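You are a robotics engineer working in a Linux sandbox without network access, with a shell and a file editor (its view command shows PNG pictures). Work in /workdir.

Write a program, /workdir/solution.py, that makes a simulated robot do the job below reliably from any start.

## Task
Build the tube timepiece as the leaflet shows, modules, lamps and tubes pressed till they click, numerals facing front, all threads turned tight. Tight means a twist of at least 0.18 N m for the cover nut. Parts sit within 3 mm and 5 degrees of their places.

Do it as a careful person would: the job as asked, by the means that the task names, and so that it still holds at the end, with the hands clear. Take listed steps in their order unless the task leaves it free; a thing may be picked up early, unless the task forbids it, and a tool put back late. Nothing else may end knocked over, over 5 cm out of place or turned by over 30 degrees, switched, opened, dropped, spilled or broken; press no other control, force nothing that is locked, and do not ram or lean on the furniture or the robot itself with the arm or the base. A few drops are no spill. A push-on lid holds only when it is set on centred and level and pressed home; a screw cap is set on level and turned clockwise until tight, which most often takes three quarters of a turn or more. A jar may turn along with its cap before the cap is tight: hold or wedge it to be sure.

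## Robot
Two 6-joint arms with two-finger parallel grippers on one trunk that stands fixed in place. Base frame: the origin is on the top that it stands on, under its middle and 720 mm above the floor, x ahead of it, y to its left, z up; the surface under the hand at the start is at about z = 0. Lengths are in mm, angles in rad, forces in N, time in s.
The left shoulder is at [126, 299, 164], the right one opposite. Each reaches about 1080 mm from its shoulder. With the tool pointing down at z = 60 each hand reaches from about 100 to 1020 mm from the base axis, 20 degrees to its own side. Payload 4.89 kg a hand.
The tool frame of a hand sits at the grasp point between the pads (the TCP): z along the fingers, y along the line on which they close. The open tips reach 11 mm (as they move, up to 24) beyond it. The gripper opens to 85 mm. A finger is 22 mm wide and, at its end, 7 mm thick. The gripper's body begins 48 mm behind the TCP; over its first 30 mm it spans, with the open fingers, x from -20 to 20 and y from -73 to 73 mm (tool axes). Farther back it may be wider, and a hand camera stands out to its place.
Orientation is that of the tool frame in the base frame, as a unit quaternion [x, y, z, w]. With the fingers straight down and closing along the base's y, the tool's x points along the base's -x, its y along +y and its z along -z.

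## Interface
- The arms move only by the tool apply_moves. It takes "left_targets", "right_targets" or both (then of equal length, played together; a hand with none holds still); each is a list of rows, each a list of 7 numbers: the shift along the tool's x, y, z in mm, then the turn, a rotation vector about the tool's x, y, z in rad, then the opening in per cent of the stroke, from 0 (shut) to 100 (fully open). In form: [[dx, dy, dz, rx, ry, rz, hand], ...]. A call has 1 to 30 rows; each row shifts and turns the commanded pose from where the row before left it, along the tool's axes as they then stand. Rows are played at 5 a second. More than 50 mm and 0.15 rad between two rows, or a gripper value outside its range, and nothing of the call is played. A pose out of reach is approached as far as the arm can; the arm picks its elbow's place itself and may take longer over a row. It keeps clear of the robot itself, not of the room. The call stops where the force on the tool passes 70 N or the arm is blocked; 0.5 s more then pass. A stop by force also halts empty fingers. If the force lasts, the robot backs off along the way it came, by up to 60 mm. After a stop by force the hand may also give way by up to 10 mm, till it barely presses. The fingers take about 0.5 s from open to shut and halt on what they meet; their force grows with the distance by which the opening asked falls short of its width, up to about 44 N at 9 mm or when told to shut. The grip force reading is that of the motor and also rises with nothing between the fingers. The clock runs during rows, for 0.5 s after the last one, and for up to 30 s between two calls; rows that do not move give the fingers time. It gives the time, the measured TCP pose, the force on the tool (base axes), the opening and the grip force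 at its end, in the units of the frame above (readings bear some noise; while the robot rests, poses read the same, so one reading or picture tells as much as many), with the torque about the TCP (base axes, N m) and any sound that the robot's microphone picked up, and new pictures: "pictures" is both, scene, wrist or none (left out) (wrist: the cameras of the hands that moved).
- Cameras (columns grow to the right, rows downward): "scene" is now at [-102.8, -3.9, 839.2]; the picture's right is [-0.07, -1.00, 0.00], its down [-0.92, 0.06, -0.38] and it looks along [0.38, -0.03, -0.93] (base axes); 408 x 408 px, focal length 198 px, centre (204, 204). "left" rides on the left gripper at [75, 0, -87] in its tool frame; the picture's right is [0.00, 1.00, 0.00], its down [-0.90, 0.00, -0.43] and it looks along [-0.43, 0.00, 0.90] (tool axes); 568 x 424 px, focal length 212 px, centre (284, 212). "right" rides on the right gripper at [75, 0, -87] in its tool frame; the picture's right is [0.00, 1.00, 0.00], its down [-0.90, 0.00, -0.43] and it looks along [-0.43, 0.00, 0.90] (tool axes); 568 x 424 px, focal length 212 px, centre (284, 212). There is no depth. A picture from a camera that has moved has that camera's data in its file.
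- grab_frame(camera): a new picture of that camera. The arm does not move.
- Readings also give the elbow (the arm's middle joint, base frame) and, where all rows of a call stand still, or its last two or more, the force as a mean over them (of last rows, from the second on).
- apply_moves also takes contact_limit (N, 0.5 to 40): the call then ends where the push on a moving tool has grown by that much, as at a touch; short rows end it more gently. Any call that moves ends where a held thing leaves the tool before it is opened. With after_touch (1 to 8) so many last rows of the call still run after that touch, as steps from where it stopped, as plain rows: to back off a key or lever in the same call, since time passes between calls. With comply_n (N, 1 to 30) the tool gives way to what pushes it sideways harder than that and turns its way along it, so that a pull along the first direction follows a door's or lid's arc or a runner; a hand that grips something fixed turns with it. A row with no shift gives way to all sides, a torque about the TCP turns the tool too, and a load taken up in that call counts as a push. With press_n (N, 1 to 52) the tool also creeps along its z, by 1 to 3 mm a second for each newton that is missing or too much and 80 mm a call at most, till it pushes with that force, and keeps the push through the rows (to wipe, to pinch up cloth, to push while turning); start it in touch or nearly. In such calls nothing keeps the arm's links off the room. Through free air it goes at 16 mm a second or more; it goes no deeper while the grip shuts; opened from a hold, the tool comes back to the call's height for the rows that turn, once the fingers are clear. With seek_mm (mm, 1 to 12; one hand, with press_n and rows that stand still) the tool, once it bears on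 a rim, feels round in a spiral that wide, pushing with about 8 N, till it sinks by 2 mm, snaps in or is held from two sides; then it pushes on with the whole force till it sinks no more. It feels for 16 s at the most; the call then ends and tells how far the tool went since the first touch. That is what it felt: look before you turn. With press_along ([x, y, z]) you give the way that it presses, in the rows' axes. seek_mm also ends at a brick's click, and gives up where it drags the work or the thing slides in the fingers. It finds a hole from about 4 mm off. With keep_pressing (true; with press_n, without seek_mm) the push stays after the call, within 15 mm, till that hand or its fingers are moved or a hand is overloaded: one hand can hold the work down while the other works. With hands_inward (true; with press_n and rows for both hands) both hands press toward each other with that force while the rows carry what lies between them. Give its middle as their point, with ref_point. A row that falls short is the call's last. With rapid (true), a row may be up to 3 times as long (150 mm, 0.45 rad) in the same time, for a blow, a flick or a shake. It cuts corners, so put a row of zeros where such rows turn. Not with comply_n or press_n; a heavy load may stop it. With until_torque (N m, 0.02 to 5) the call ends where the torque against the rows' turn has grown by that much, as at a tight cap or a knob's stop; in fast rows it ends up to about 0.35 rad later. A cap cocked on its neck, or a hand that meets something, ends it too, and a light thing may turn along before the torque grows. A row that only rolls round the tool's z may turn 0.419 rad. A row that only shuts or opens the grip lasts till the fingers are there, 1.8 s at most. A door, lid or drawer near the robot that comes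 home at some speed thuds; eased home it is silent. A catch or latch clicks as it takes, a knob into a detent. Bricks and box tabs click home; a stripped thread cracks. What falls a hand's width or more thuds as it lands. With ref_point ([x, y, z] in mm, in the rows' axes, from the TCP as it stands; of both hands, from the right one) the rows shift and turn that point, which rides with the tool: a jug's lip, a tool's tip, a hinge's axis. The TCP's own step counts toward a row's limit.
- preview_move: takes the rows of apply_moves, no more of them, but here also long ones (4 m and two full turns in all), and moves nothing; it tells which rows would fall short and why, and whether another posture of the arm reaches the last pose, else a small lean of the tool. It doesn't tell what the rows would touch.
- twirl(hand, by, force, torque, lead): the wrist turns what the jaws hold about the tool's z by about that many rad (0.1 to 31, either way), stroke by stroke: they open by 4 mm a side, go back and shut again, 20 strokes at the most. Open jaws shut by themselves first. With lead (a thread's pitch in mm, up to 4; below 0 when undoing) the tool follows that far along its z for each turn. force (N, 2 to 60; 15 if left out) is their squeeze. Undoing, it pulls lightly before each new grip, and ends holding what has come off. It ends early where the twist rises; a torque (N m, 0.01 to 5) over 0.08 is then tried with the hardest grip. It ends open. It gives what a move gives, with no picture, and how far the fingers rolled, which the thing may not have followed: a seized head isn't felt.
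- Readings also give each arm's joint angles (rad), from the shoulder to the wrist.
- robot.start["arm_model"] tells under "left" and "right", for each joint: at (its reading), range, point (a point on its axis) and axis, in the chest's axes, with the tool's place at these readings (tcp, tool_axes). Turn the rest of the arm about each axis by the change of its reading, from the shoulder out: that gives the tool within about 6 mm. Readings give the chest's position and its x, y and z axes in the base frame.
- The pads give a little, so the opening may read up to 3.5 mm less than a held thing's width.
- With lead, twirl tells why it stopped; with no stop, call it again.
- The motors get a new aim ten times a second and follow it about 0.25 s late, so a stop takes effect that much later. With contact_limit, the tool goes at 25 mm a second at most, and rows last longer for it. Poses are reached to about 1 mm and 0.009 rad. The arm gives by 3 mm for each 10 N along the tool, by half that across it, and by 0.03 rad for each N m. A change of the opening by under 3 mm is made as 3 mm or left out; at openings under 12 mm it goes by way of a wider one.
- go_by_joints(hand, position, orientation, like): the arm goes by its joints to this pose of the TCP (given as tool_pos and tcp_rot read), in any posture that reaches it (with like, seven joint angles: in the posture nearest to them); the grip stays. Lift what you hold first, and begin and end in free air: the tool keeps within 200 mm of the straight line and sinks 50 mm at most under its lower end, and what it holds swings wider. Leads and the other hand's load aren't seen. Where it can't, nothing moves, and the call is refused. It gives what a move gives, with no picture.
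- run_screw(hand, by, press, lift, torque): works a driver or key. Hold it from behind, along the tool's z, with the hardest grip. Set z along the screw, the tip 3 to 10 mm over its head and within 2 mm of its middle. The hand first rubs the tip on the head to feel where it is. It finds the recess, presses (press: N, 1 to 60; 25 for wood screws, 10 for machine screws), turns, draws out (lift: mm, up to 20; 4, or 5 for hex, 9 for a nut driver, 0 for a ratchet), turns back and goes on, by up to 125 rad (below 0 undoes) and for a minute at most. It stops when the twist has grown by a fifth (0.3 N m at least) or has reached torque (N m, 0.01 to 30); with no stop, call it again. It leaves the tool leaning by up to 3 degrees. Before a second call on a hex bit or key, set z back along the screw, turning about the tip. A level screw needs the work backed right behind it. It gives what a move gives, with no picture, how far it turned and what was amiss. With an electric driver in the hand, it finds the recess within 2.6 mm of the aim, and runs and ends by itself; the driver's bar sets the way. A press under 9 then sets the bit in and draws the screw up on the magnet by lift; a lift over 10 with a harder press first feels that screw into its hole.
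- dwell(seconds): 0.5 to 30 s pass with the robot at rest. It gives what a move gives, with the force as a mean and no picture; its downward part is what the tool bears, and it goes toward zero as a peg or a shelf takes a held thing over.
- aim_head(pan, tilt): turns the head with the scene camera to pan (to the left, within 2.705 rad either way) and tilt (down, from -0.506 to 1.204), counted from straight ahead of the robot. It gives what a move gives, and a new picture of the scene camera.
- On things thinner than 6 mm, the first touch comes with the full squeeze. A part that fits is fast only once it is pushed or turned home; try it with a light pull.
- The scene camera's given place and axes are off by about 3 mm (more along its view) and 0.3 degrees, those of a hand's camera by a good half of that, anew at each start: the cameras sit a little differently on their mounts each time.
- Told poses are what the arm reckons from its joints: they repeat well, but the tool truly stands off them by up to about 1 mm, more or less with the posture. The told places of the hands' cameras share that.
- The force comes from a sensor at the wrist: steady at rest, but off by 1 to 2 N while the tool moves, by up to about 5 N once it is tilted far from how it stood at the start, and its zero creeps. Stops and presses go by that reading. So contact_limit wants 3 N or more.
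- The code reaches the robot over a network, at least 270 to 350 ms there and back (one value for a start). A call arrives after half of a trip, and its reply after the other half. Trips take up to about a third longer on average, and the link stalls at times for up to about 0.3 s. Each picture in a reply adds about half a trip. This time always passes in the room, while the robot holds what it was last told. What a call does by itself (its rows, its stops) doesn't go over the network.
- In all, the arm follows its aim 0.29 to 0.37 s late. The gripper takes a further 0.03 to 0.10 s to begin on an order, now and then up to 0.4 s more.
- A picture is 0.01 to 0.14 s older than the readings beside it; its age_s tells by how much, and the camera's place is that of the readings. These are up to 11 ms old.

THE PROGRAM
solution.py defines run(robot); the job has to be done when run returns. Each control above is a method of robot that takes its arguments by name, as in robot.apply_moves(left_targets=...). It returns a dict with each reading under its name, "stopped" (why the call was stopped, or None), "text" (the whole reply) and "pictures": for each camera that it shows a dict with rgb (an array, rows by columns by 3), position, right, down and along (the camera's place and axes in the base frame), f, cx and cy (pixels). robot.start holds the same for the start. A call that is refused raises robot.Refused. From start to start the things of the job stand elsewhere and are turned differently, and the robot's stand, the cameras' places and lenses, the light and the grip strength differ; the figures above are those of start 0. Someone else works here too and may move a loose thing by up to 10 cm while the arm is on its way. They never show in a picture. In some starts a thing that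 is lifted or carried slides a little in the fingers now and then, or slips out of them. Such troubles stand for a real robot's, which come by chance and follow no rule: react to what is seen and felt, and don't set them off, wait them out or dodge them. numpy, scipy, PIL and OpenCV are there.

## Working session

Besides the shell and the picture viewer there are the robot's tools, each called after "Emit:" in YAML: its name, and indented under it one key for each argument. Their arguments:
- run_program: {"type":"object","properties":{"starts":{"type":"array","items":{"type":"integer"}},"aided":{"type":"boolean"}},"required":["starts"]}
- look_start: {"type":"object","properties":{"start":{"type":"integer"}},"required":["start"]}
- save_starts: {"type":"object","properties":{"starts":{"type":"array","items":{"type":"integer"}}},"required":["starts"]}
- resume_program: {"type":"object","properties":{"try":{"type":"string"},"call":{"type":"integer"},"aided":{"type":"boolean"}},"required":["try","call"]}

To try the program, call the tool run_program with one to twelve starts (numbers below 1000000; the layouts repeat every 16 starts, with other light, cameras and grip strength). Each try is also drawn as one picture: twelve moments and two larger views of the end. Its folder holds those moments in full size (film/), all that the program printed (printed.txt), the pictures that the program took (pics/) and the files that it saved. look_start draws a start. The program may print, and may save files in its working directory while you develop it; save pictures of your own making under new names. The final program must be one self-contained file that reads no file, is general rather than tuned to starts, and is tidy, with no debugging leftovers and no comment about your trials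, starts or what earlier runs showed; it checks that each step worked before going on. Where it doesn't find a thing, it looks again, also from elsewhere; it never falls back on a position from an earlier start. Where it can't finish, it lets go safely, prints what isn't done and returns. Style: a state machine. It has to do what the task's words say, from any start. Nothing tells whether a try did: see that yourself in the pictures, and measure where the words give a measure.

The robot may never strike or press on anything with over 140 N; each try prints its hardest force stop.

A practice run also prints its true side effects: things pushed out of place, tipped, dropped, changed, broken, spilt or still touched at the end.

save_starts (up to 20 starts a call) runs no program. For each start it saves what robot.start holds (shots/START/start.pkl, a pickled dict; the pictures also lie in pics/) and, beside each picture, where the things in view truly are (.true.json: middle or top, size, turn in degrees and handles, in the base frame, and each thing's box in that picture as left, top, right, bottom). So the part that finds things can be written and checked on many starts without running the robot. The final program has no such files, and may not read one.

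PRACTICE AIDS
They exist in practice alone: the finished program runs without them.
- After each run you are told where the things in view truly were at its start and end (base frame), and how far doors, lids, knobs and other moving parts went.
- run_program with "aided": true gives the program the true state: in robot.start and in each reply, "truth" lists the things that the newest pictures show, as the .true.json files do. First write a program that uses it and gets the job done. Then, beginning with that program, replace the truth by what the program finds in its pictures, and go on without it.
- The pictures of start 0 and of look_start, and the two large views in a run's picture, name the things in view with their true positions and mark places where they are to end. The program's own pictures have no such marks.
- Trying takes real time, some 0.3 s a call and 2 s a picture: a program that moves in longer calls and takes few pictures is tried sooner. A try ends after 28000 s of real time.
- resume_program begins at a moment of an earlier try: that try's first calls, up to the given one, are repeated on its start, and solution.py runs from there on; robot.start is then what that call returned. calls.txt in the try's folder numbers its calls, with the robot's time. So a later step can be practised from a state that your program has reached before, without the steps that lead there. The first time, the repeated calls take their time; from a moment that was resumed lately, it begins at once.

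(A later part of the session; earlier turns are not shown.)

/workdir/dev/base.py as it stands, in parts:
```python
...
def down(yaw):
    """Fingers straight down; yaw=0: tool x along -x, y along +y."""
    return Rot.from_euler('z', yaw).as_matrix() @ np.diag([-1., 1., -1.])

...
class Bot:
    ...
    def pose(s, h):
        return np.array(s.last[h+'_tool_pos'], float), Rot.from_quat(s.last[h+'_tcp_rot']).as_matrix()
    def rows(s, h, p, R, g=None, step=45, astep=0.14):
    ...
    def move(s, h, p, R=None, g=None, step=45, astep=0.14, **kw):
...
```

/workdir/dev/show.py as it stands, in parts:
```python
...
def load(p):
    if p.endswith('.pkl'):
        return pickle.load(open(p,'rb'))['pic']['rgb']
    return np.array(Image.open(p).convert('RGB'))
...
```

View /workdir/view/a.png

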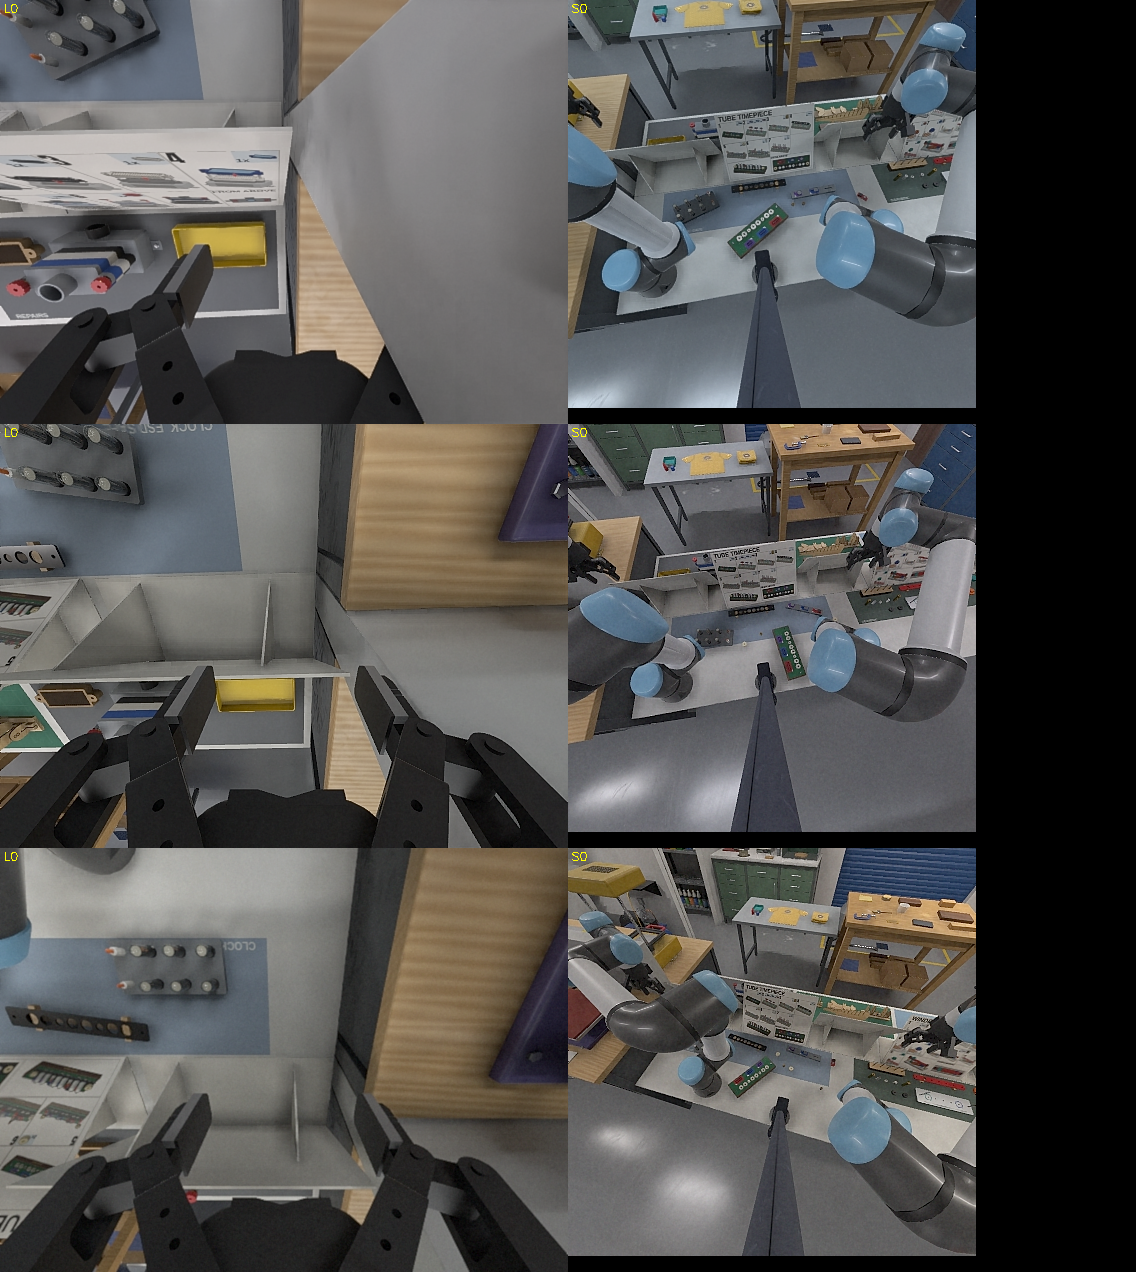

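```bash
cd /workdir; cat > dev/e3.py <<'EOF'
import json
def run(robot):
    b = Bot(robot)
    T={}
    def note(rep):
        for t in rep.get('truth') or []: T[(t['name'],tuple(t['centre']))]=t
    note(robot.start)
    def look(h,name):
        rep=robot.grab_frame(camera=h); note(rep)
        pickle.dump(dict(pic=rep['pictures'][h],rep=b.last,truth=rep.get('truth')),open(name+'.pkl','wb'))
    for h in ('left','right'):
        p,R=b.pose(h); b.move(h,[p[0],p[1],330],R)
    ty=[t['centre'][1] for t in T.values() if t['name']=='digit tube']
    ty=max(450,np.mean(ty)) if ty else 450
    b.move('left',[330,ty,330],down(0)); look('left','L0')
    b.move('right',[340,-450,330],down(0)); look('right','R0')
    look('scene','S0')
    b.move('right',[300,-200,330],down(0)); look('right','R1')
    b.move('right',[300,50,330],down(0)); look('right','R2')
    b.move('right',[340,-350,330],down(0));
    b.move('left',[340,450,330],down(0)); look('left','L1')
    b.move('left',[300,220,330],down(0)); look('left','L2')
    json.dump(list(T.values()),open('truth.json','w'))
EOF
cat dev/base.py dev/e3.py | sed 's/^        print(h, .at.*$//' > solution.py
```

```text
(no output)
```

Emit:
run_program:
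  starts: [8,9,10,11,12,13,14,15]
  aided: true

```text
start 8: the program ran to its end; ended at 19 s after 16 calls; force stops 0; side effects: none; picture: runs/006_start8/film.png
truly, at the start (base frame, mm): clock plinth middle [142.0, 33.0, 26.0], turned 102.0 degrees; clock cover middle [332.0, 13.0, 14.0], turned -87.0 degrees; supply module middle [355.0, -483.0, 13.0], turned -69.0 degrees; controller module middle [348.0, -360.0, 16.0], turned -86.0 degrees; timekeeper module middle [320.0, -234.0, 8.0], turned -134.0 degrees; cover nut middle [271.0, -322.0, 8.0], turned 87.0 degrees; digit tube middle [279.0, 373.0, 39.0], turned -85.0 degrees; digit tube middle [331.0, 378.0, 39.0], turned -50.0 degrees; digit tube middle [283.0, 323.0, 39.0], turned -105.0 degrees; digit tube middle [335.0, 328.0, 39.0], turned -75.0 degrees; digit tube middle [288.0, 274.0, 39.0], turned -125.0 degrees; digit tube middle [340.0, 278.0, 39.0], turned -70.0 degrees; dot lamp middle [292.0, 224.0, 29.0], turned -85.0 degrees; dot lamp middle [344.0, 228.0, 29.0], turned -85.0 degrees; leaflet middle [492.0, -540.0, 133.0], turned 90.0 degrees; leaflet middle [491.0, 345.0, 133.0], turned 90.0 degrees
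truly, at the end (base frame, mm): clock plinth middle [142.0, 33.0, 26.0], turned 102.0 degrees; cover spacer middle [183.0, -453.0, 6.0], turned -172.0 degrees; cover spacer middle [140.0, -305.0, 6.0], turned 21.0 degrees; clock cover middle [332.0, 13.0, 14.0], turned -87.0 degrees; supply module middle [355.0, -483.0, 13.0], turned -69.0 degrees; controller module middle [348.0, -360.0, 16.0], turned -86.0 degrees; timekeeper module middle [320.0, -234.0, 8.0], turned -134.0 degrees; cover nut middle [271.0, -322.0, 8.0], turned 87.0 degrees; cover nut middle [148.0, -372.0, 8.0], turned 102.0 degrees; digit tube middle [279.0, 373.0, 39.0], turned -85.0 degrees; digit tube middle [331.0, 378.0, 39.0], turned -50.0 degrees; digit tube middle [283.0, 323.0, 39.0], turned -105.0 degrees; digit tube middle [335.0, 328.0, 39.0], turned -75.0 degrees; digit tube middle [288.0, 274.0, 39.0], turned -125.0 degrees; digit tube middle [340.0, 278.0, 39.0], turned -70.0 degrees; dot lamp middle [292.0, 224.0, 29.0], turned -85.0 degrees

start 9: the program ran to its end; ended at 22 s after 16 calls; force stops 0; side effects: none; picture: runs/006_start9/film.png
truly, at the start (base frame, mm): clock plinth middle [171.0, -100.0, 26.0], turned 63.0 degrees; clock cover middle [402.0, 20.0, 14.0], turned -90.0 degrees; supply module middle [405.0, -338.0, 17.0], turned -90.0 degrees; controller module middle [405.0, -268.0, 16.0], turned -90.0 degrees; timekeeper module middle [405.0, -190.0, 16.0], turned -90.0 degrees; cover nut middle [349.0, -331.0, 8.0], turned -14.0 degrees; cover nut middle [331.0, -206.0, 8.0], turned -64.0 degrees; digit tube middle [316.0, 226.0, 39.0], turned -58.0 degrees; dot lamp middle [331.0, 178.0, 29.0], turned -73.0 degrees; leaflet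 middle [541.0, 395.0, 133.0], turned 90.0 degrees; hood nut middle [725.0, 296.0, 125.0], turned 90.0 degrees; leaflet middle [539.0, -50.0, 133.0], turned -90.0 degrees; inlet hood middle [725.0, 230.0, 127.0], turned 90.0 degrees; fleece cassette middle [725.0, 230.0, 100.0], turned 90.0 degrees; new cassette middle [725.0, 230.0, 80.0], turned 90.0 degrees; hood nut middle [725.0, 164.0, 125.0], turned 90.0 degrees
truly, at the end (base frame, mm): clock plinth middle [171.0, -100.0, 26.0], turned 63.0 degrees; cover spacer middle [254.0, 100.0, 6.0], turned -76.0 degrees; cover spacer middle [312.0, 65.0, 6.0], turned -127.0 degrees; clock cover middle [402.0, 20.0, 14.0], turned -90.0 degrees; supply module middle [405.0, -338.0, 17.0], turned -90.0 degrees; controller module middle [405.0, -268.0, 16.0], turned -90.0 degrees; timekeeper module middle [405.0, -190.0, 16.0], turned -90.0 degrees; cover nut middle [349.0, -331.0, 8.0], turned -14.0 degrees; cover nut middle [331.0, -206.0, 8.0], turned -64.0 degrees; digit tube middle [237.0, 306.0, 39.0], turned -73.0 degrees; digit tube middle [287.0, 322.0, 39.0], turned -38.0 degrees; digit tube middle [252.0, 259.0, 39.0], turned -93.0 degrees; digit tube middle [301.0, 274.0, 39.0], turned -63.0 degrees; digit tube middle [266.0, 211.0, 39.0], turned -113.0 degrees; digit tube middle [316.0, 226.0, 39.0], turned -58.0 degrees; dot lamp middle [281.0, 163.0, 29.0], turned -73.0 degrees

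start 10: the program ran to its end; ended at 23 s after 16 calls; force stops 0; side effects: none; picture: runs/006_start10/film.png
truly, at the start (base frame, mm): clock plinth middle [174.0, 244.0, 26.0], turned 7.0 degrees; cover spacer middle [246.0, 517.0, 6.0], turned 153.0 degrees; clock cover middle [331.0, 553.0, 14.0], turned -83.0 degrees; supply module middle [355.0, 112.0, 17.0], turned -90.0 degrees; controller module middle [355.0, 182.0, 16.0], turned -90.0 degrees; timekeeper module middle [355.0, 260.0, 16.0], turned -90.0 degrees; cover nut middle [179.0, 445.0, 8.0], turned 152.0 degrees; digit tube middle [201.0, 836.0, 39.0], turned -115.0 degrees; digit tube middle [248.0, 814.0, 39.0], turned -80.0 degrees; digit tube middle [179.0, 791.0, 39.0], turned -135.0 degrees; digit tube middle [226.0, 769.0, 39.0], turned -105.0 degrees; digit tube middle [158.0, 746.0, 39.0], turned -155.0 degrees; digit tube middle [205.0, 724.0, 39.0], turned -100.0 degrees; dot lamp middle [184.0, 679.0, 29.0], turned -115.0 degrees; leaflet middle [491.0, 845.0, 133.0], turned 90.0 degrees; leaflet middle [491.0, -40.0, 133.0], turned 90.0 degrees
truly, at the end (base frame, mm): clock plinth middle [174.0, 244.0, 26.0], turned 7.0 degrees; cover spacer middle [246.0, 517.0, 6.0], turned 153.0 degrees; cover spacer middle [141.0, 485.0, 6.0], turned 94.0 degrees; clock cover middle [331.0, 553.0, 14.0], turned -83.0 degrees; supply module middle [355.0, 112.0, 17.0], turned -90.0 degrees; controller module middle [355.0, 182.0, 16.0], turned -90.0 degrees; timekeeper module middle [355.0, 260.0, 16.0], turned -90.0 degrees; cover nut middle [179.0, 445.0, 8.0], turned 152.0 degrees; dot lamp middle [184.0, 679.0, 29.0], turned -115.0 degrees; gear axle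 middle [355.0, -247.0, 38.0], turned -90.0 degrees; leaflet middle [489.0, -475.0, 133.0], turned -90.0 degrees; gear axle middle [355.0, -209.0, 38.0], turned -90.0 degrees; axle holder middle [355.0, -285.0, 12.0], turned -90.0 degrees; module holder middle [355.0, 185.0, 7.0], turned -90.0 degrees; long spacer middle [285.0, -240.0, 13.0], turned -90.0 degrees; pillar middle [285.0, -195.0, 24.0], turned -90.0 degrees

start 11: the program ran to its end; ended at 21 s after 16 calls; force stops 0; side effects: none; picture: runs/006_start11/film.png
truly, at the start (base frame, mm): clock plinth middle [191.0, 155.0, 26.0], turned 77.0 degrees; cover spacer middle [339.0, -219.0, 6.0], turned 66.0 degrees; clock cover middle [352.0, -6.0, 14.0], turned -112.0 degrees; supply module middle [407.0, -372.0, 17.0], turned -89.0 degrees; controller module middle [407.0, -302.0, 16.0], turned -89.0 degrees; timekeeper module middle [406.0, -224.0, 16.0], turned -89.0 degrees; cover nut middle [311.0, -327.0, 8.0], turned 86.0 degrees; digit tube middle [310.0, 405.0, 39.0], turned -84.0 degrees; digit tube middle [361.0, 410.0, 39.0], turned -49.0 degrees; digit tube middle [315.0, 355.0, 39.0], turned -104.0 degrees; digit tube middle [367.0, 361.0, 39.0], turned -74.0 degrees; digit tube middle [321.0, 305.0, 39.0], turned -124.0 degrees; digit tube middle [373.0, 311.0, 39.0], turned -69.0 degrees; dot lamp middle [327.0, 256.0, 29.0], turned -84.0 degrees; dot lamp middle [326.0, 161.0, 6.0], turned -133.0 degrees; leaflet middle [539.0, -50.0, 133.0], turned -90.0 degrees
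truly, at the end (base frame, mm): clock plinth middle [191.0, 155.0, 26.0], turned 77.0 degrees; cover spacer middle [339.0, -219.0, 6.0], turned 66.0 degrees; clock cover middle [352.0, -6.0, 14.0], turned -112.0 degrees; supply module middle [407.0, -372.0, 17.0], turned -89.0 degrees; controller module middle [407.0, -302.0, 16.0], turned -89.0 degrees; timekeeper module middle [406.0, -224.0, 16.0], turned -89.0 degrees; cover nut middle [100.0, -142.0, 8.0], turned -72.0 degrees; cover nut middle [311.0, -327.0, 8.0], turned 86.0 degrees; digit tube middle [310.0, 405.0, 39.0], turned -84.0 degrees; digit tube middle [361.0, 410.0, 39.0], turned -49.0 degrees; digit tube middle [315.0, 355.0, 39.0], turned -104.0 degrees; digit tube middle [367.0, 361.0, 39.0], turned -74.0 degrees; digit tube middle [321.0, 305.0, 39.0], turned -124.0 degrees; digit tube middle [373.0, 311.0, 39.0], turned -69.0 degrees; dot lamp middle [327.0, 256.0, 29.0], turned -84.0 degrees; dot lamp middle [326.0, 161.0, 6.0], turned -133.0 degrees

start 12: the program ran to its end; ended at 23 s after 16 calls; force stops 0; side effects: none; picture: runs/006_start12/film.png
truly, at the start (base frame, mm): clock plinth middle [147.0, 9.0, 26.0], turned -85.0 degrees; cover spacer middle [236.0, 187.0, 6.0], turned -174.0 degrees; clock cover middle [369.0, 82.0, 14.0], turned -80.0 degrees; timekeeper module middle [398.0, -89.0, 9.0], turned 1.0 degrees; digit tube middle [266.0, 397.0, 39.0], turned -66.0 degrees; digit tube middle [313.0, 418.0, 39.0], turned -31.0 degrees; digit tube middle [286.0, 351.0, 39.0], turned -86.0 degrees; digit tube middle [334.0, 373.0, 39.0], turned -56.0 degrees; digit tube middle [307.0, 306.0, 39.0], turned -106.0 degrees; digit tube middle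 [354.0, 327.0, 39.0], turned -51.0 degrees; dot lamp middle [327.0, 260.0, 29.0], turned -66.0 degrees; dot lamp middle [375.0, 282.0, 29.0], turned -66.0 degrees; leaflet middle [539.0, -50.0, 133.0], turned -90.0 degrees; inlet hood middle [725.0, 230.0, 127.0], turned 90.0 degrees; fleece cassette middle [725.0, 230.0, 100.0], turned 90.0 degrees; new cassette middle [725.0, 230.0, 80.0], turned 90.0 degrees
truly, at the end (base frame, mm): clock plinth middle [147.0, 9.0, 26.0], turned -85.0 degrees; cover spacer middle [236.0, 187.0, 6.0], turned -174.0 degrees; cover spacer middle [225.0, -178.0, 6.0], turned 113.0 degrees; clock cover middle [369.0, 82.0, 14.0], turned -80.0 degrees; supply module middle [384.0, -365.0, 17.0], turned -88.0 degrees; controller module middle [381.0, -295.0, 16.0], turned -88.0 degrees; timekeeper module middle [398.0, -89.0, 9.0], turned 1.0 degrees; cover nut middle [290.0, -349.0, 8.0], turned 164.0 degrees; cover nut middle [220.0, -393.0, 8.0], turned 145.0 degrees; digit tube middle [266.0, 397.0, 39.0], turned -66.0 degrees; digit tube middle [313.0, 418.0, 39.0], turned -31.0 degrees; digit tube middle [286.0, 351.0, 39.0], turned -86.0 degrees; digit tube middle [334.0, 373.0, 39.0], turned -56.0 degrees; digit tube middle [307.0, 306.0, 39.0], turned -106.0 degrees; digit tube middle [354.0, 327.0, 39.0], turned -51.0 degrees; dot lamp middle [327.0, 260.0, 29.0], turned -66.0 degrees

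start 13: the program ran to its end; ended at 22 s after 16 calls; force stops 0; side effects: none; picture: runs/006_start13/film.png
truly, at the start (base frame, mm): clock plinth middle [215.0, 108.0, 26.0], turned 76.0 degrees; clock cover middle [367.0, 43.0, 14.0], turned -87.0 degrees; supply module middle [322.0, -306.0, 17.0], turned -98.0 degrees; controller module middle [332.0, -237.0, 16.0], turned -98.0 degrees; timekeeper module middle [343.0, -160.0, 16.0], turned -98.0 degrees; digit tube middle [334.0, 367.0, 39.0], turned -86.0 degrees; digit tube middle [386.0, 371.0, 39.0], turned -51.0 degrees; digit tube middle [338.0, 317.0, 39.0], turned -106.0 degrees; digit tube middle [389.0, 321.0, 39.0], turned -76.0 degrees; digit tube middle [341.0, 267.0, 39.0], turned -126.0 degrees; digit tube middle [393.0, 271.0, 39.0], turned -71.0 degrees; dot lamp middle [344.0, 218.0, 29.0], turned -86.0 degrees; dot lamp middle [396.0, 221.0, 29.0], turned -86.0 degrees; leaflet middle [550.0, -50.0, 133.0], turned -87.0 degrees; cover rest middle [367.0, 43.0, 6.0], turned -87.0 degrees; leaflet middle [541.0, 395.0, 133.0], turned 90.0 degrees
truly, at the end (base frame, mm): clock plinth middle [215.0, 108.0, 26.0], turned 76.0 degrees; cover spacer middle [230.0, -297.0, 6.0], turned 19.0 degrees; cover spacer middle [368.0, -450.0, 6.0], turned 128.0 degrees; clock cover middle [367.0, 43.0, 14.0], turned -87.0 degrees; supply module middle [322.0, -306.0, 17.0], turned -98.0 degrees; controller module middle [332.0, -237.0, 16.0], turned -98.0 degrees; timekeeper module middle [343.0, -160.0, 16.0], turned -98.0 degrees; cover nut middle [212.0, -222.0, 8.0], turned 79.0 degrees; cover nut middle [190.0, -373.0, 8.0], turned 4.0 degrees; digit tube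 middle [334.0, 367.0, 39.0], turned -86.0 degrees; digit tube middle [386.0, 371.0, 39.0], turned -51.0 degrees; digit tube middle [338.0, 317.0, 39.0], turned -106.0 degrees; digit tube middle [389.0, 321.0, 39.0], turned -76.0 degrees; digit tube middle [341.0, 267.0, 39.0], turned -126.0 degrees; digit tube middle [393.0, 271.0, 39.0], turned -71.0 degrees; dot lamp middle [344.0, 218.0, 29.0], turned -86.0 degrees

start 14: the program ran to its end; ended at 21 s after 16 calls; force stops 0; side effects: none; picture: runs/006_start14/film.png
truly, at the start (base frame, mm): clock plinth middle [195.0, 20.0, 26.0], turned -49.0 degrees; cover spacer middle [297.0, -150.0, 6.0], turned 85.0 degrees; cover spacer middle [279.0, -225.0, 6.0], turned -149.0 degrees; clock cover middle [375.0, 70.0, 14.0], turned -85.0 degrees; supply module middle [336.0, -449.0, 10.0], turned -116.0 degrees; controller module middle [405.0, -268.0, 16.0], turned -90.0 degrees; timekeeper module middle [385.0, -93.0, 9.0], turned -175.0 degrees; cover nut middle [344.0, -203.0, 8.0], turned -36.0 degrees; digit tube middle [284.0, 413.0, 39.0], turned -90.0 degrees; digit tube middle [336.0, 413.0, 39.0], turned -55.0 degrees; digit tube middle [284.0, 363.0, 39.0], turned -110.0 degrees; digit tube middle [336.0, 363.0, 39.0], turned -80.0 degrees; digit tube middle [284.0, 313.0, 39.0], turned -130.0 degrees; digit tube middle [336.0, 313.0, 39.0], turned -75.0 degrees; dot lamp middle [284.0, 263.0, 29.0], turned -90.0 degrees; dot lamp middle [336.0, 263.0, 29.0], turned -90.0 degrees
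truly, at the end (base frame, mm): clock plinth middle [195.0, 20.0, 26.0], turned -49.0 degrees; cover spacer middle [297.0, -150.0, 6.0], turned 85.0 degrees; cover spacer middle [279.0, -225.0, 6.0], turned -149.0 degrees; clock cover middle [375.0, 70.0, 14.0], turned -85.0 degrees; supply module middle [336.0, -449.0, 10.0], turned -116.0 degrees; controller module middle [405.0, -268.0, 16.0], turned -90.0 degrees; timekeeper module middle [385.0, -93.0, 9.0], turned -175.0 degrees; cover nut middle [344.0, -203.0, 8.0], turned -36.0 degrees; cover nut middle [115.0, -148.0, 8.0], turned -62.0 degrees; digit tube middle [284.0, 413.0, 39.0], turned -90.0 degrees; digit tube middle [336.0, 413.0, 39.0], turned -55.0 degrees; digit tube middle [284.0, 363.0, 39.0], turned -110.0 degrees; digit tube middle [336.0, 363.0, 39.0], turned -80.0 degrees; digit tube middle [284.0, 313.0, 39.0], turned -130.0 degrees; digit tube middle [336.0, 313.0, 39.0], turned -75.0 degrees; dot lamp middle [284.0, 263.0, 29.0], turned -90.0 degrees

start 15: the program ran to its end; ended at 22 s after 16 calls; force stops 0; side effects: none; picture: runs/006_start15/film.png
truly, at the start (base frame, mm): clock plinth middle [186.0, -70.0, 26.0], turned -74.0 degrees; clock cover middle [336.0, 17.0, 14.0], turned -80.0 degrees; supply module middle [350.0, -469.0, 10.0], turned -90.0 degrees; controller module middle [331.0, -317.0, 16.0], turned -98.0 degrees; timekeeper module middle [341.0, -240.0, 16.0], turned -98.0 degrees; leaflet middle [508.0, -99.0, 133.0], turned -91.0 degrees; leaflet middle [491.0, 345.0, 133.0], turned 90.0 degrees; hood nut middle [675.0, 246.0, 125.0], turned 90.0 degrees; hood nut middle [675.0, 114.0, 125.0], turned 90.0 degrees; cover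 rest middle [336.0, 17.0, 6.0], turned -80.0 degrees; yellow scrap tray middle [675.0, 420.0, 13.0], turned 90.0 degrees; clogged cassette middle [675.0, -45.0, 10.0], turned 90.0 degrees; inlet hood middle [675.0, 180.0, 127.0], turned 90.0 degrees; fleece cassette middle [675.0, 180.0, 100.0], turned 90.0 degrees; new cassette middle [675.0, 180.0, 80.0], turned 90.0 degrees; carbon cassette middle [675.0, 180.0, 60.0], turned 90.0 degrees
truly, at the end (base frame, mm): clock plinth middle [186.0, -70.0, 26.0], turned -74.0 degrees; cover spacer middle [212.0, -288.0, 6.0], turned 10.0 degrees; cover spacer middle [262.0, -343.0, 6.0], turned 62.0 degrees; clock cover middle [336.0, 17.0, 14.0], turned -80.0 degrees; supply module middle [350.0, -469.0, 10.0], turned -90.0 degrees; controller module middle [331.0, -317.0, 16.0], turned -98.0 degrees; timekeeper module middle [341.0, -240.0, 16.0], turned -98.0 degrees; cover nut middle [231.0, -496.0, 8.0], turned -104.0 degrees; cover nut middle [143.0, -272.0, 8.0], turned -164.0 degrees; digit tube middle [237.0, 375.0, 39.0], turned -120.0 degrees; digit tube middle [282.0, 349.0, 39.0], turned -85.0 degrees; digit tube middle [212.0, 332.0, 39.0], turned -140.0 degrees; digit tube middle [257.0, 306.0, 39.0], turned -110.0 degrees; digit tube middle [187.0, 288.0, 39.0], turned -160.0 degrees; digit tube middle [232.0, 263.0, 39.0], turned -105.0 degrees; dot lamp middle [162.0, 245.0, 29.0], turned -120.0 degrees
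```

```bash
cd /workdir; python3 -c "import matplotlib; print(matplotlib.__version__)"; pip list 2>/dev/null | head -40; cat > dev/layouts.py <<'EOF'
import json,glob,numpy as np,cv2
def layout(s):
    d=f'/workdir/runs/00{5 if s<8 else 6}_start{s}/truth.json'
    return json.load(open(d))
COL={'clock plinth':(0,140,0),'cover spacer':(0,160,220),'cover nut':(120,160,160),'digit tube':(90,90,90),'dot lamp':(0,100,255),'supply module':(0,0,220),'controller module':(220,60,0),'timekeeper module':(200,0,160),'clock cover':(0,0,0),'leaflet':(180,180,180)}
if __name__=='__main__':
    ims=[]
    k=0.27
    for s in range(16):
        im=np.full((220,440,3),255,np.uint8)
        P=lambda x,y:(int((950-y)*k),int((660-x)*k))
        for b in ((60,420),(60,-420)):
            cv2.circle(im,P(*b),int(75*k),(200,150,100),-1); cv2.circle(im,P(*b),int(230*k),(200,200,200),1); cv2.circle(im,P(*b),int(915*k),(200,200,255),1)
        cv2.circle(im,P(0,0),int(40*k),(50,50,50),-1)
        for t in layout(s):
            c=np.array(t['centre'][:2]); a=np.radians(t['yaw']); u=np.array([np.cos(a),np.sin(a)]); v=np.array([-u[1],u[0]])
            L,W=t['size'][:2]
            if t['tilt']>60: L,W=t['size'][0],t['size'][2]
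            pts=np.array([P(*(c+u*i*L/2+v*j*W/2)) for i,j in((1,1),(1,-1),(-1,-1),(-1,1))])
            col=COL.get(t['name'],(220,220,150))
            if t['name'] in COL and t['name']!='leaflet': cv2.fillPoly(im,[pts],col)
            else: cv2.polylines(im,[pts],True,col)
            if t['name']=='clock plinth': cv2.line(im,P(*(c-v*35+u*120)),P(*(c-v*35-u*120)),(255,255,255),1)
            if t['tilt']: print(s,t['name'],t['centre'],t['yaw'],t['tilt'])
        n={k_:sum(t['name']==k_ for t in layout(s)) for k_ in COL}
        if [n['cover spacer'],n['cover nut'],n['digit tube'],n['dot lamp']]!=[2,2,6,2]: print(s,n)
        cv2.putText(im,str(s),(5,15),0,0.5,(0,0,0),1); cv2.rectangle(im,(0,0),(439,219),(0,0,0))
        ims.append(im)
    cv2.imwrite('/workdir/view/a.png',np.vstack([np.hstack(ims[i:i+4]) for i in range(0,16,4)]))
    S={}
    for s in range(16):
        for t in layout(s): S[t['name']]=t['size']
    print(S)
EOF
python3 dev/layouts.py
```

```text
2 {'clock plinth': 1, 'cover spacer': 2, 'cover nut': 2, 'digit tube': 6, 'dot lamp': 1, 'supply module': 1, 'controller module': 1, 'timekeeper module': 1, 'clock cover': 1, 'leaflet': 0}
4 dot lamp [308.0, 186.0, 6.0] -100.0 90
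8 supply module [355.0, -483.0, 13.0] -69.0 12
8 timekeeper module [320.0, -234.0, 8.0] -134.0 35
10 {'clock plinth': 1, 'cover spacer': 2, 'cover nut': 1, 'digit tube': 6, 'dot lamp': 2, 'supply module': 1, 'controller module': 1, 'timekeeper module': 1, 'clock cover': 1, 'leaflet': 3}
11 dot lamp [326.0, 161.0, 6.0] -133.0 90
{'clock plinth': [272.0, 90.0, 52.0], 'cover spacer': [13.0, 13.0, 12.0], 'clock cover': [262.0, 38.0, 4.0], 'controller module': [44.0, 24.0, 17.0], 'timekeeper module': [36.0, 24.0, 17.0], 'cover nut': [26.0, 26.0, 15.0], 'digit tube': [19.0, 19.0, 64.0], 'dot lamp': [12.0, 12.0, 43.0], 'leaflet': [420.0, 193.0, 265.0], 'cover rest': [184.0, 50.0, 12.0], 'supply module': [50.0, 24.0, 19.0], 'yellow scrap tray': [190.0, 100.0, 25.0], 'hood nut': [26.0, 26.0, 15.0], 'inlet hood': [151.0, 56.0, 34.0], 'fleece cassette': [151.0, 56.0, 20.0], 'new cassette': [151.0, 56.0, 20.0], 'gear axle': [6.0, 6.0, 64.0], 'axle holder': [190.0, 40.0, 24.0], 'module holder': [215.0, 36.0, 14.0], 'long spacer': [13.0, 13.0, 27.0], 'pillar': [13.0, 13.0, 48.0], 'clogged cassette': [151.0, 56.0, 20.0], 'carbon cassette': [151.0, 56.0, 20.0], 'tube holder': [190.0, 88.0, 14.0]}Traceback (most recent call last):
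  File "<string>", line 1, in <module>
    import matplotlib; print(matplotlib.__version__)
    ^^^^^^^^^^^^^^^^^
ModuleNotFoundError: No module named 'matplotlib'
```

View /workdir/view/a.png

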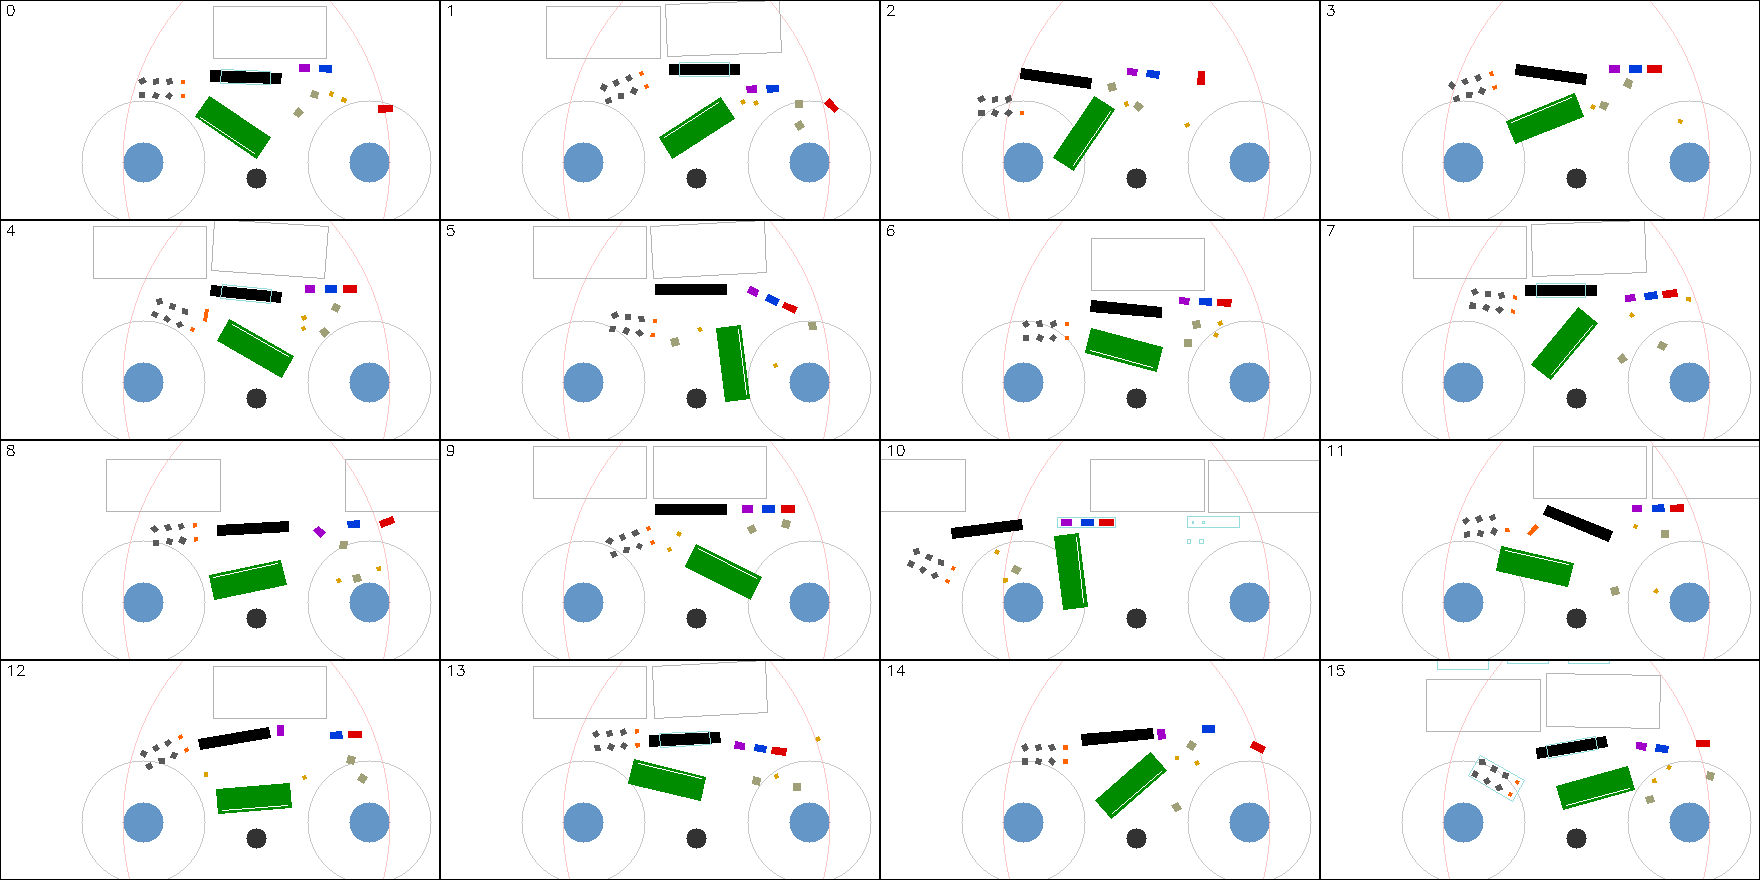

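```bash
cd /workdir; cat > dev/geo.py <<'EOF'
import numpy as np,cv2,pickle
def L(p): return pickle.load(open(p,'rb'))['pic']
def camR(pic):
    R=np.column_stack([pic['right'],pic['down'],pic['along']]); U,_,V=np.linalg.svd(R); return U@V
def proj(pic,P):
    q=(np.asarray(P,float)-pic['position'])@camR(pic)
    return np.stack([pic['cx']+pic['f']*q[...,0]/q[...,2],pic['cy']+pic['f']*q[...,1]/q[...,2]],-1)
def ortho(pic,o,yaw,z,ur,vr,k=4,grid=10,off=0.5,g=0.8):
    a=np.radians(yaw); u=np.array([np.cos(a),np.sin(a),0]); v=np.array([-u[1],u[0],0])
    us=np.arange(ur[0],ur[1],1/k)+.5/k; vs=np.arange(vr[1],vr[0],-1/k)-.5/k
    P=np.array([o[0],o[1],z])+us[None,:,None]*u+vs[:,None,None]*v
    px=(proj(pic,P)-off).astype(np.float32)
    im=cv2.remap(pic['rgb'],px[...,0],px[...,1],cv2.INTER_CUBIC)
    im=(255*(im/255.)**g).astype(np.uint8)
    if grid:
        for x in range(int(np.ceil(ur[0]/grid))*grid,int(ur[1]),grid):
            X=int((x-ur[0])*k); im[::4,X]=(255,255,0); cv2.putText(im,str(x),(X+1,10),0,0.3,(255,255,0))
        for y in range(int(np.ceil(vr[0]/grid))*grid,int(vr[1]),grid):
            Y=min(int((vr[1]-y)*k),im.shape[0]-1); im[Y,::4]=(255,255,0); cv2.putText(im,str(y),(0,Y-1),0,0.3,(255,255,0))
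    return im
def save(name,im): cv2.imwrite('/workdir/view/'+name+'.png',np.ascontiguousarray(im[...,::-1]))
EOF
python3 - <<'EOF'
import sys; sys.path.insert(0,'dev')
from geo import *
P=[L(f'runs/004_start0/pl{i}.pkl') for i in range(3)]
# height of each feature: plane sweep between views
def sweep(a,b,ur,vr,zs):
    out=[]
    for z in zs:
        A=ortho(a,(188,87),-124,z,ur,vr,3,0).astype(float); B=ortho(b,(188,87),-124,z,ur,vr,3,0).astype(float)
        A=A.mean(2);B=B.mean(2);A-=A.mean();B-=B.mean()
        out.append((A*B).sum()/np.sqrt((A*A).sum()*(B*B).sum()))
    i=int(np.argmax(out)); return zs[i],round(out[i],2)
zs=np.arange(15,60,0.25)
print('board',sweep(P[0],P[1],(-70,-30),(-2,6),zs),sweep(P[1],P[2],(30,70),(-2,8),zs),sweep(P[0],P[1],(-35,-15),(8,20),zs))
print('socket',sweep(P[0],P[1],(-76,-58),(-29,-11),zs),sweep(P[1],P[2],(58,76),(-29,-11),zs))
print('lampsock',sweep(P[0],P[1],(-46,-37),(-25,-15),zs),sweep(P[1],P[2],(37,46),(-25,-15),zs))
print('modsock',sweep(P[0],P[1],(-80,-60),(21,32),zs))
save('a',np.vstack([ortho(P[0],(188,87),-124,24,(-145,15),(-50,50),5),ortho(P[2],(188,87),-124,24,(-15,145),(-50,50),5)]))
EOF
```

```text
board (np.float64(31.5), np.float64(0.8)) (np.float64(31.5), np.float64(0.82)) (np.float64(31.75), np.float64(0.96))
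socket (np.float64(40.25), np.float64(0.94)) (np.float64(40.0), np.float64(0.93))
lampsock (np.float64(40.0), np.float64(0.9)) (np.float64(39.75), np.float64(0.92))
modsock (np.float64(44.0), np.float64(0.95))
```

View /workdir/view/a.png

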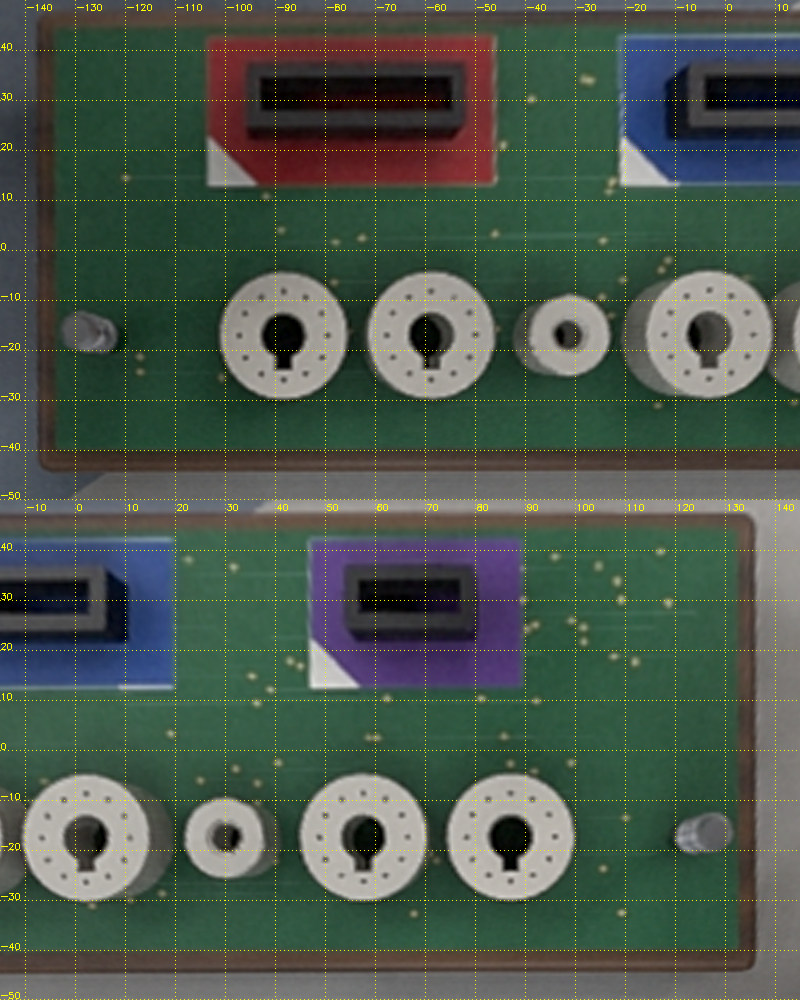

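```bash
cd /workdir; python3 - <<'EOF'
import sys; sys.path.insert(0,'dev')
from geo import *
P=[L(f'runs/004_start0/pl{i}.pkl') for i in range(3)]
def row(z,vr): return np.hstack([ortho(P[0],(188,87),-124,z,(-140,-45),vr,6,5*2),ortho(P[1],(188,87),-124,z,(-45,45),vr,6),ortho(P[2],(188,87),-124,z,(45,140),vr,6)])
save('a',np.vstack([row(31.6,(-48,48)),row(39.6,(-35,45)),row(51.6,(-30,-8))]))
EOF
```

```text
(no output)
```

View /workdir/view/a.png

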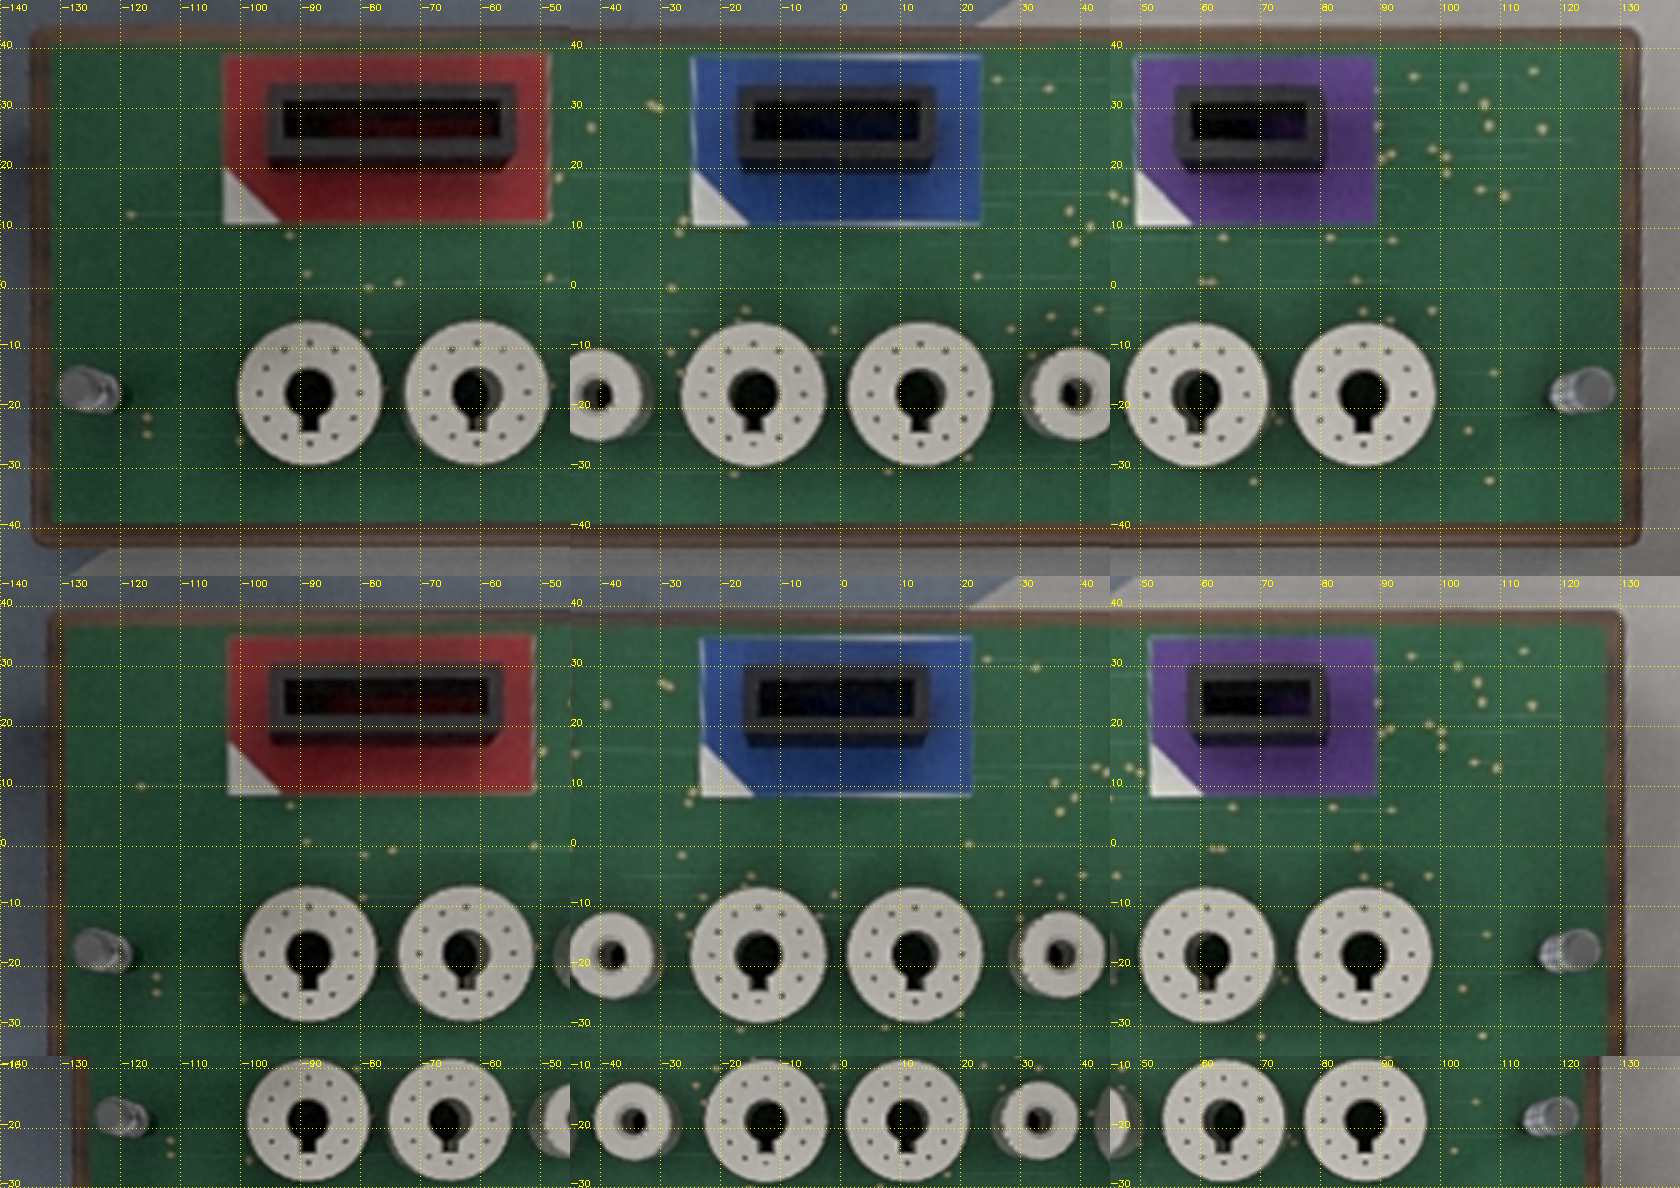

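```bash
cd /workdir; cat > dev/e4.py <<'EOF'
def run(robot):
    b = Bot(robot)
    def prev(h,pts):
        p0,R0=b.pose(h); rows=[]
        for p,R in pts:
            p=np.array(p,float)
            rows.append([*map(float,R0.T@(p-p0)),*map(float,Rot.from_matrix(R0.T@R).as_rotvec()),100]); p0,R0=p,R
        r=robot.preview_move(**{h+'_targets':rows})
        print(h,[list(p) for p,_ in pts],'->',{k:v for k,v in r.items() if k not in('truth',)})
    b.move('right',[350,-300,300],down(0))
    b.move('left',[350,350,300],down(0))
    prev('right',[([300,-420,150],down(0)),([300,-420,15],down(0))])
    prev('right',[([300,-420,150],down(0)),([260,-420,150],down(0)),([260,-420,15],down(0))])
    prev('right',[([300,-420,250],down(0)),([200,-420,250],down(0)),([200,-420,15],down(0))])
    prev('right',[([200,0,150],down(0)),([60,0,150],down(0))])
    prev('right',[([200,0,150],down(0)),([170,400,150],down(0)),([170,400,15],down(0))])
    prev('right',[([200,0,150],down(0)),([300,400,150],down(0)),([300,400,15],down(0))])
    prev('left',[([200,0,150],down(0)),([148,-372,150],down(0)),([148,-372,15],down(0))])
    b.move('right',[300,0,400],down(0))
    b.move('right',[250,0,400],Rot.from_euler('y',70,degrees=True).as_matrix()@down(np.pi/2*0)); b.look('right','mast0')
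    b.move('right',[350,-100,400],Rot.from_euler('y',80,degrees=True).as_matrix()@down(np.pi/2*0)); b.look('right','mast1')
EOF
cat dev/base.py dev/e4.py  > solution.py
```

```text
(no output)
```

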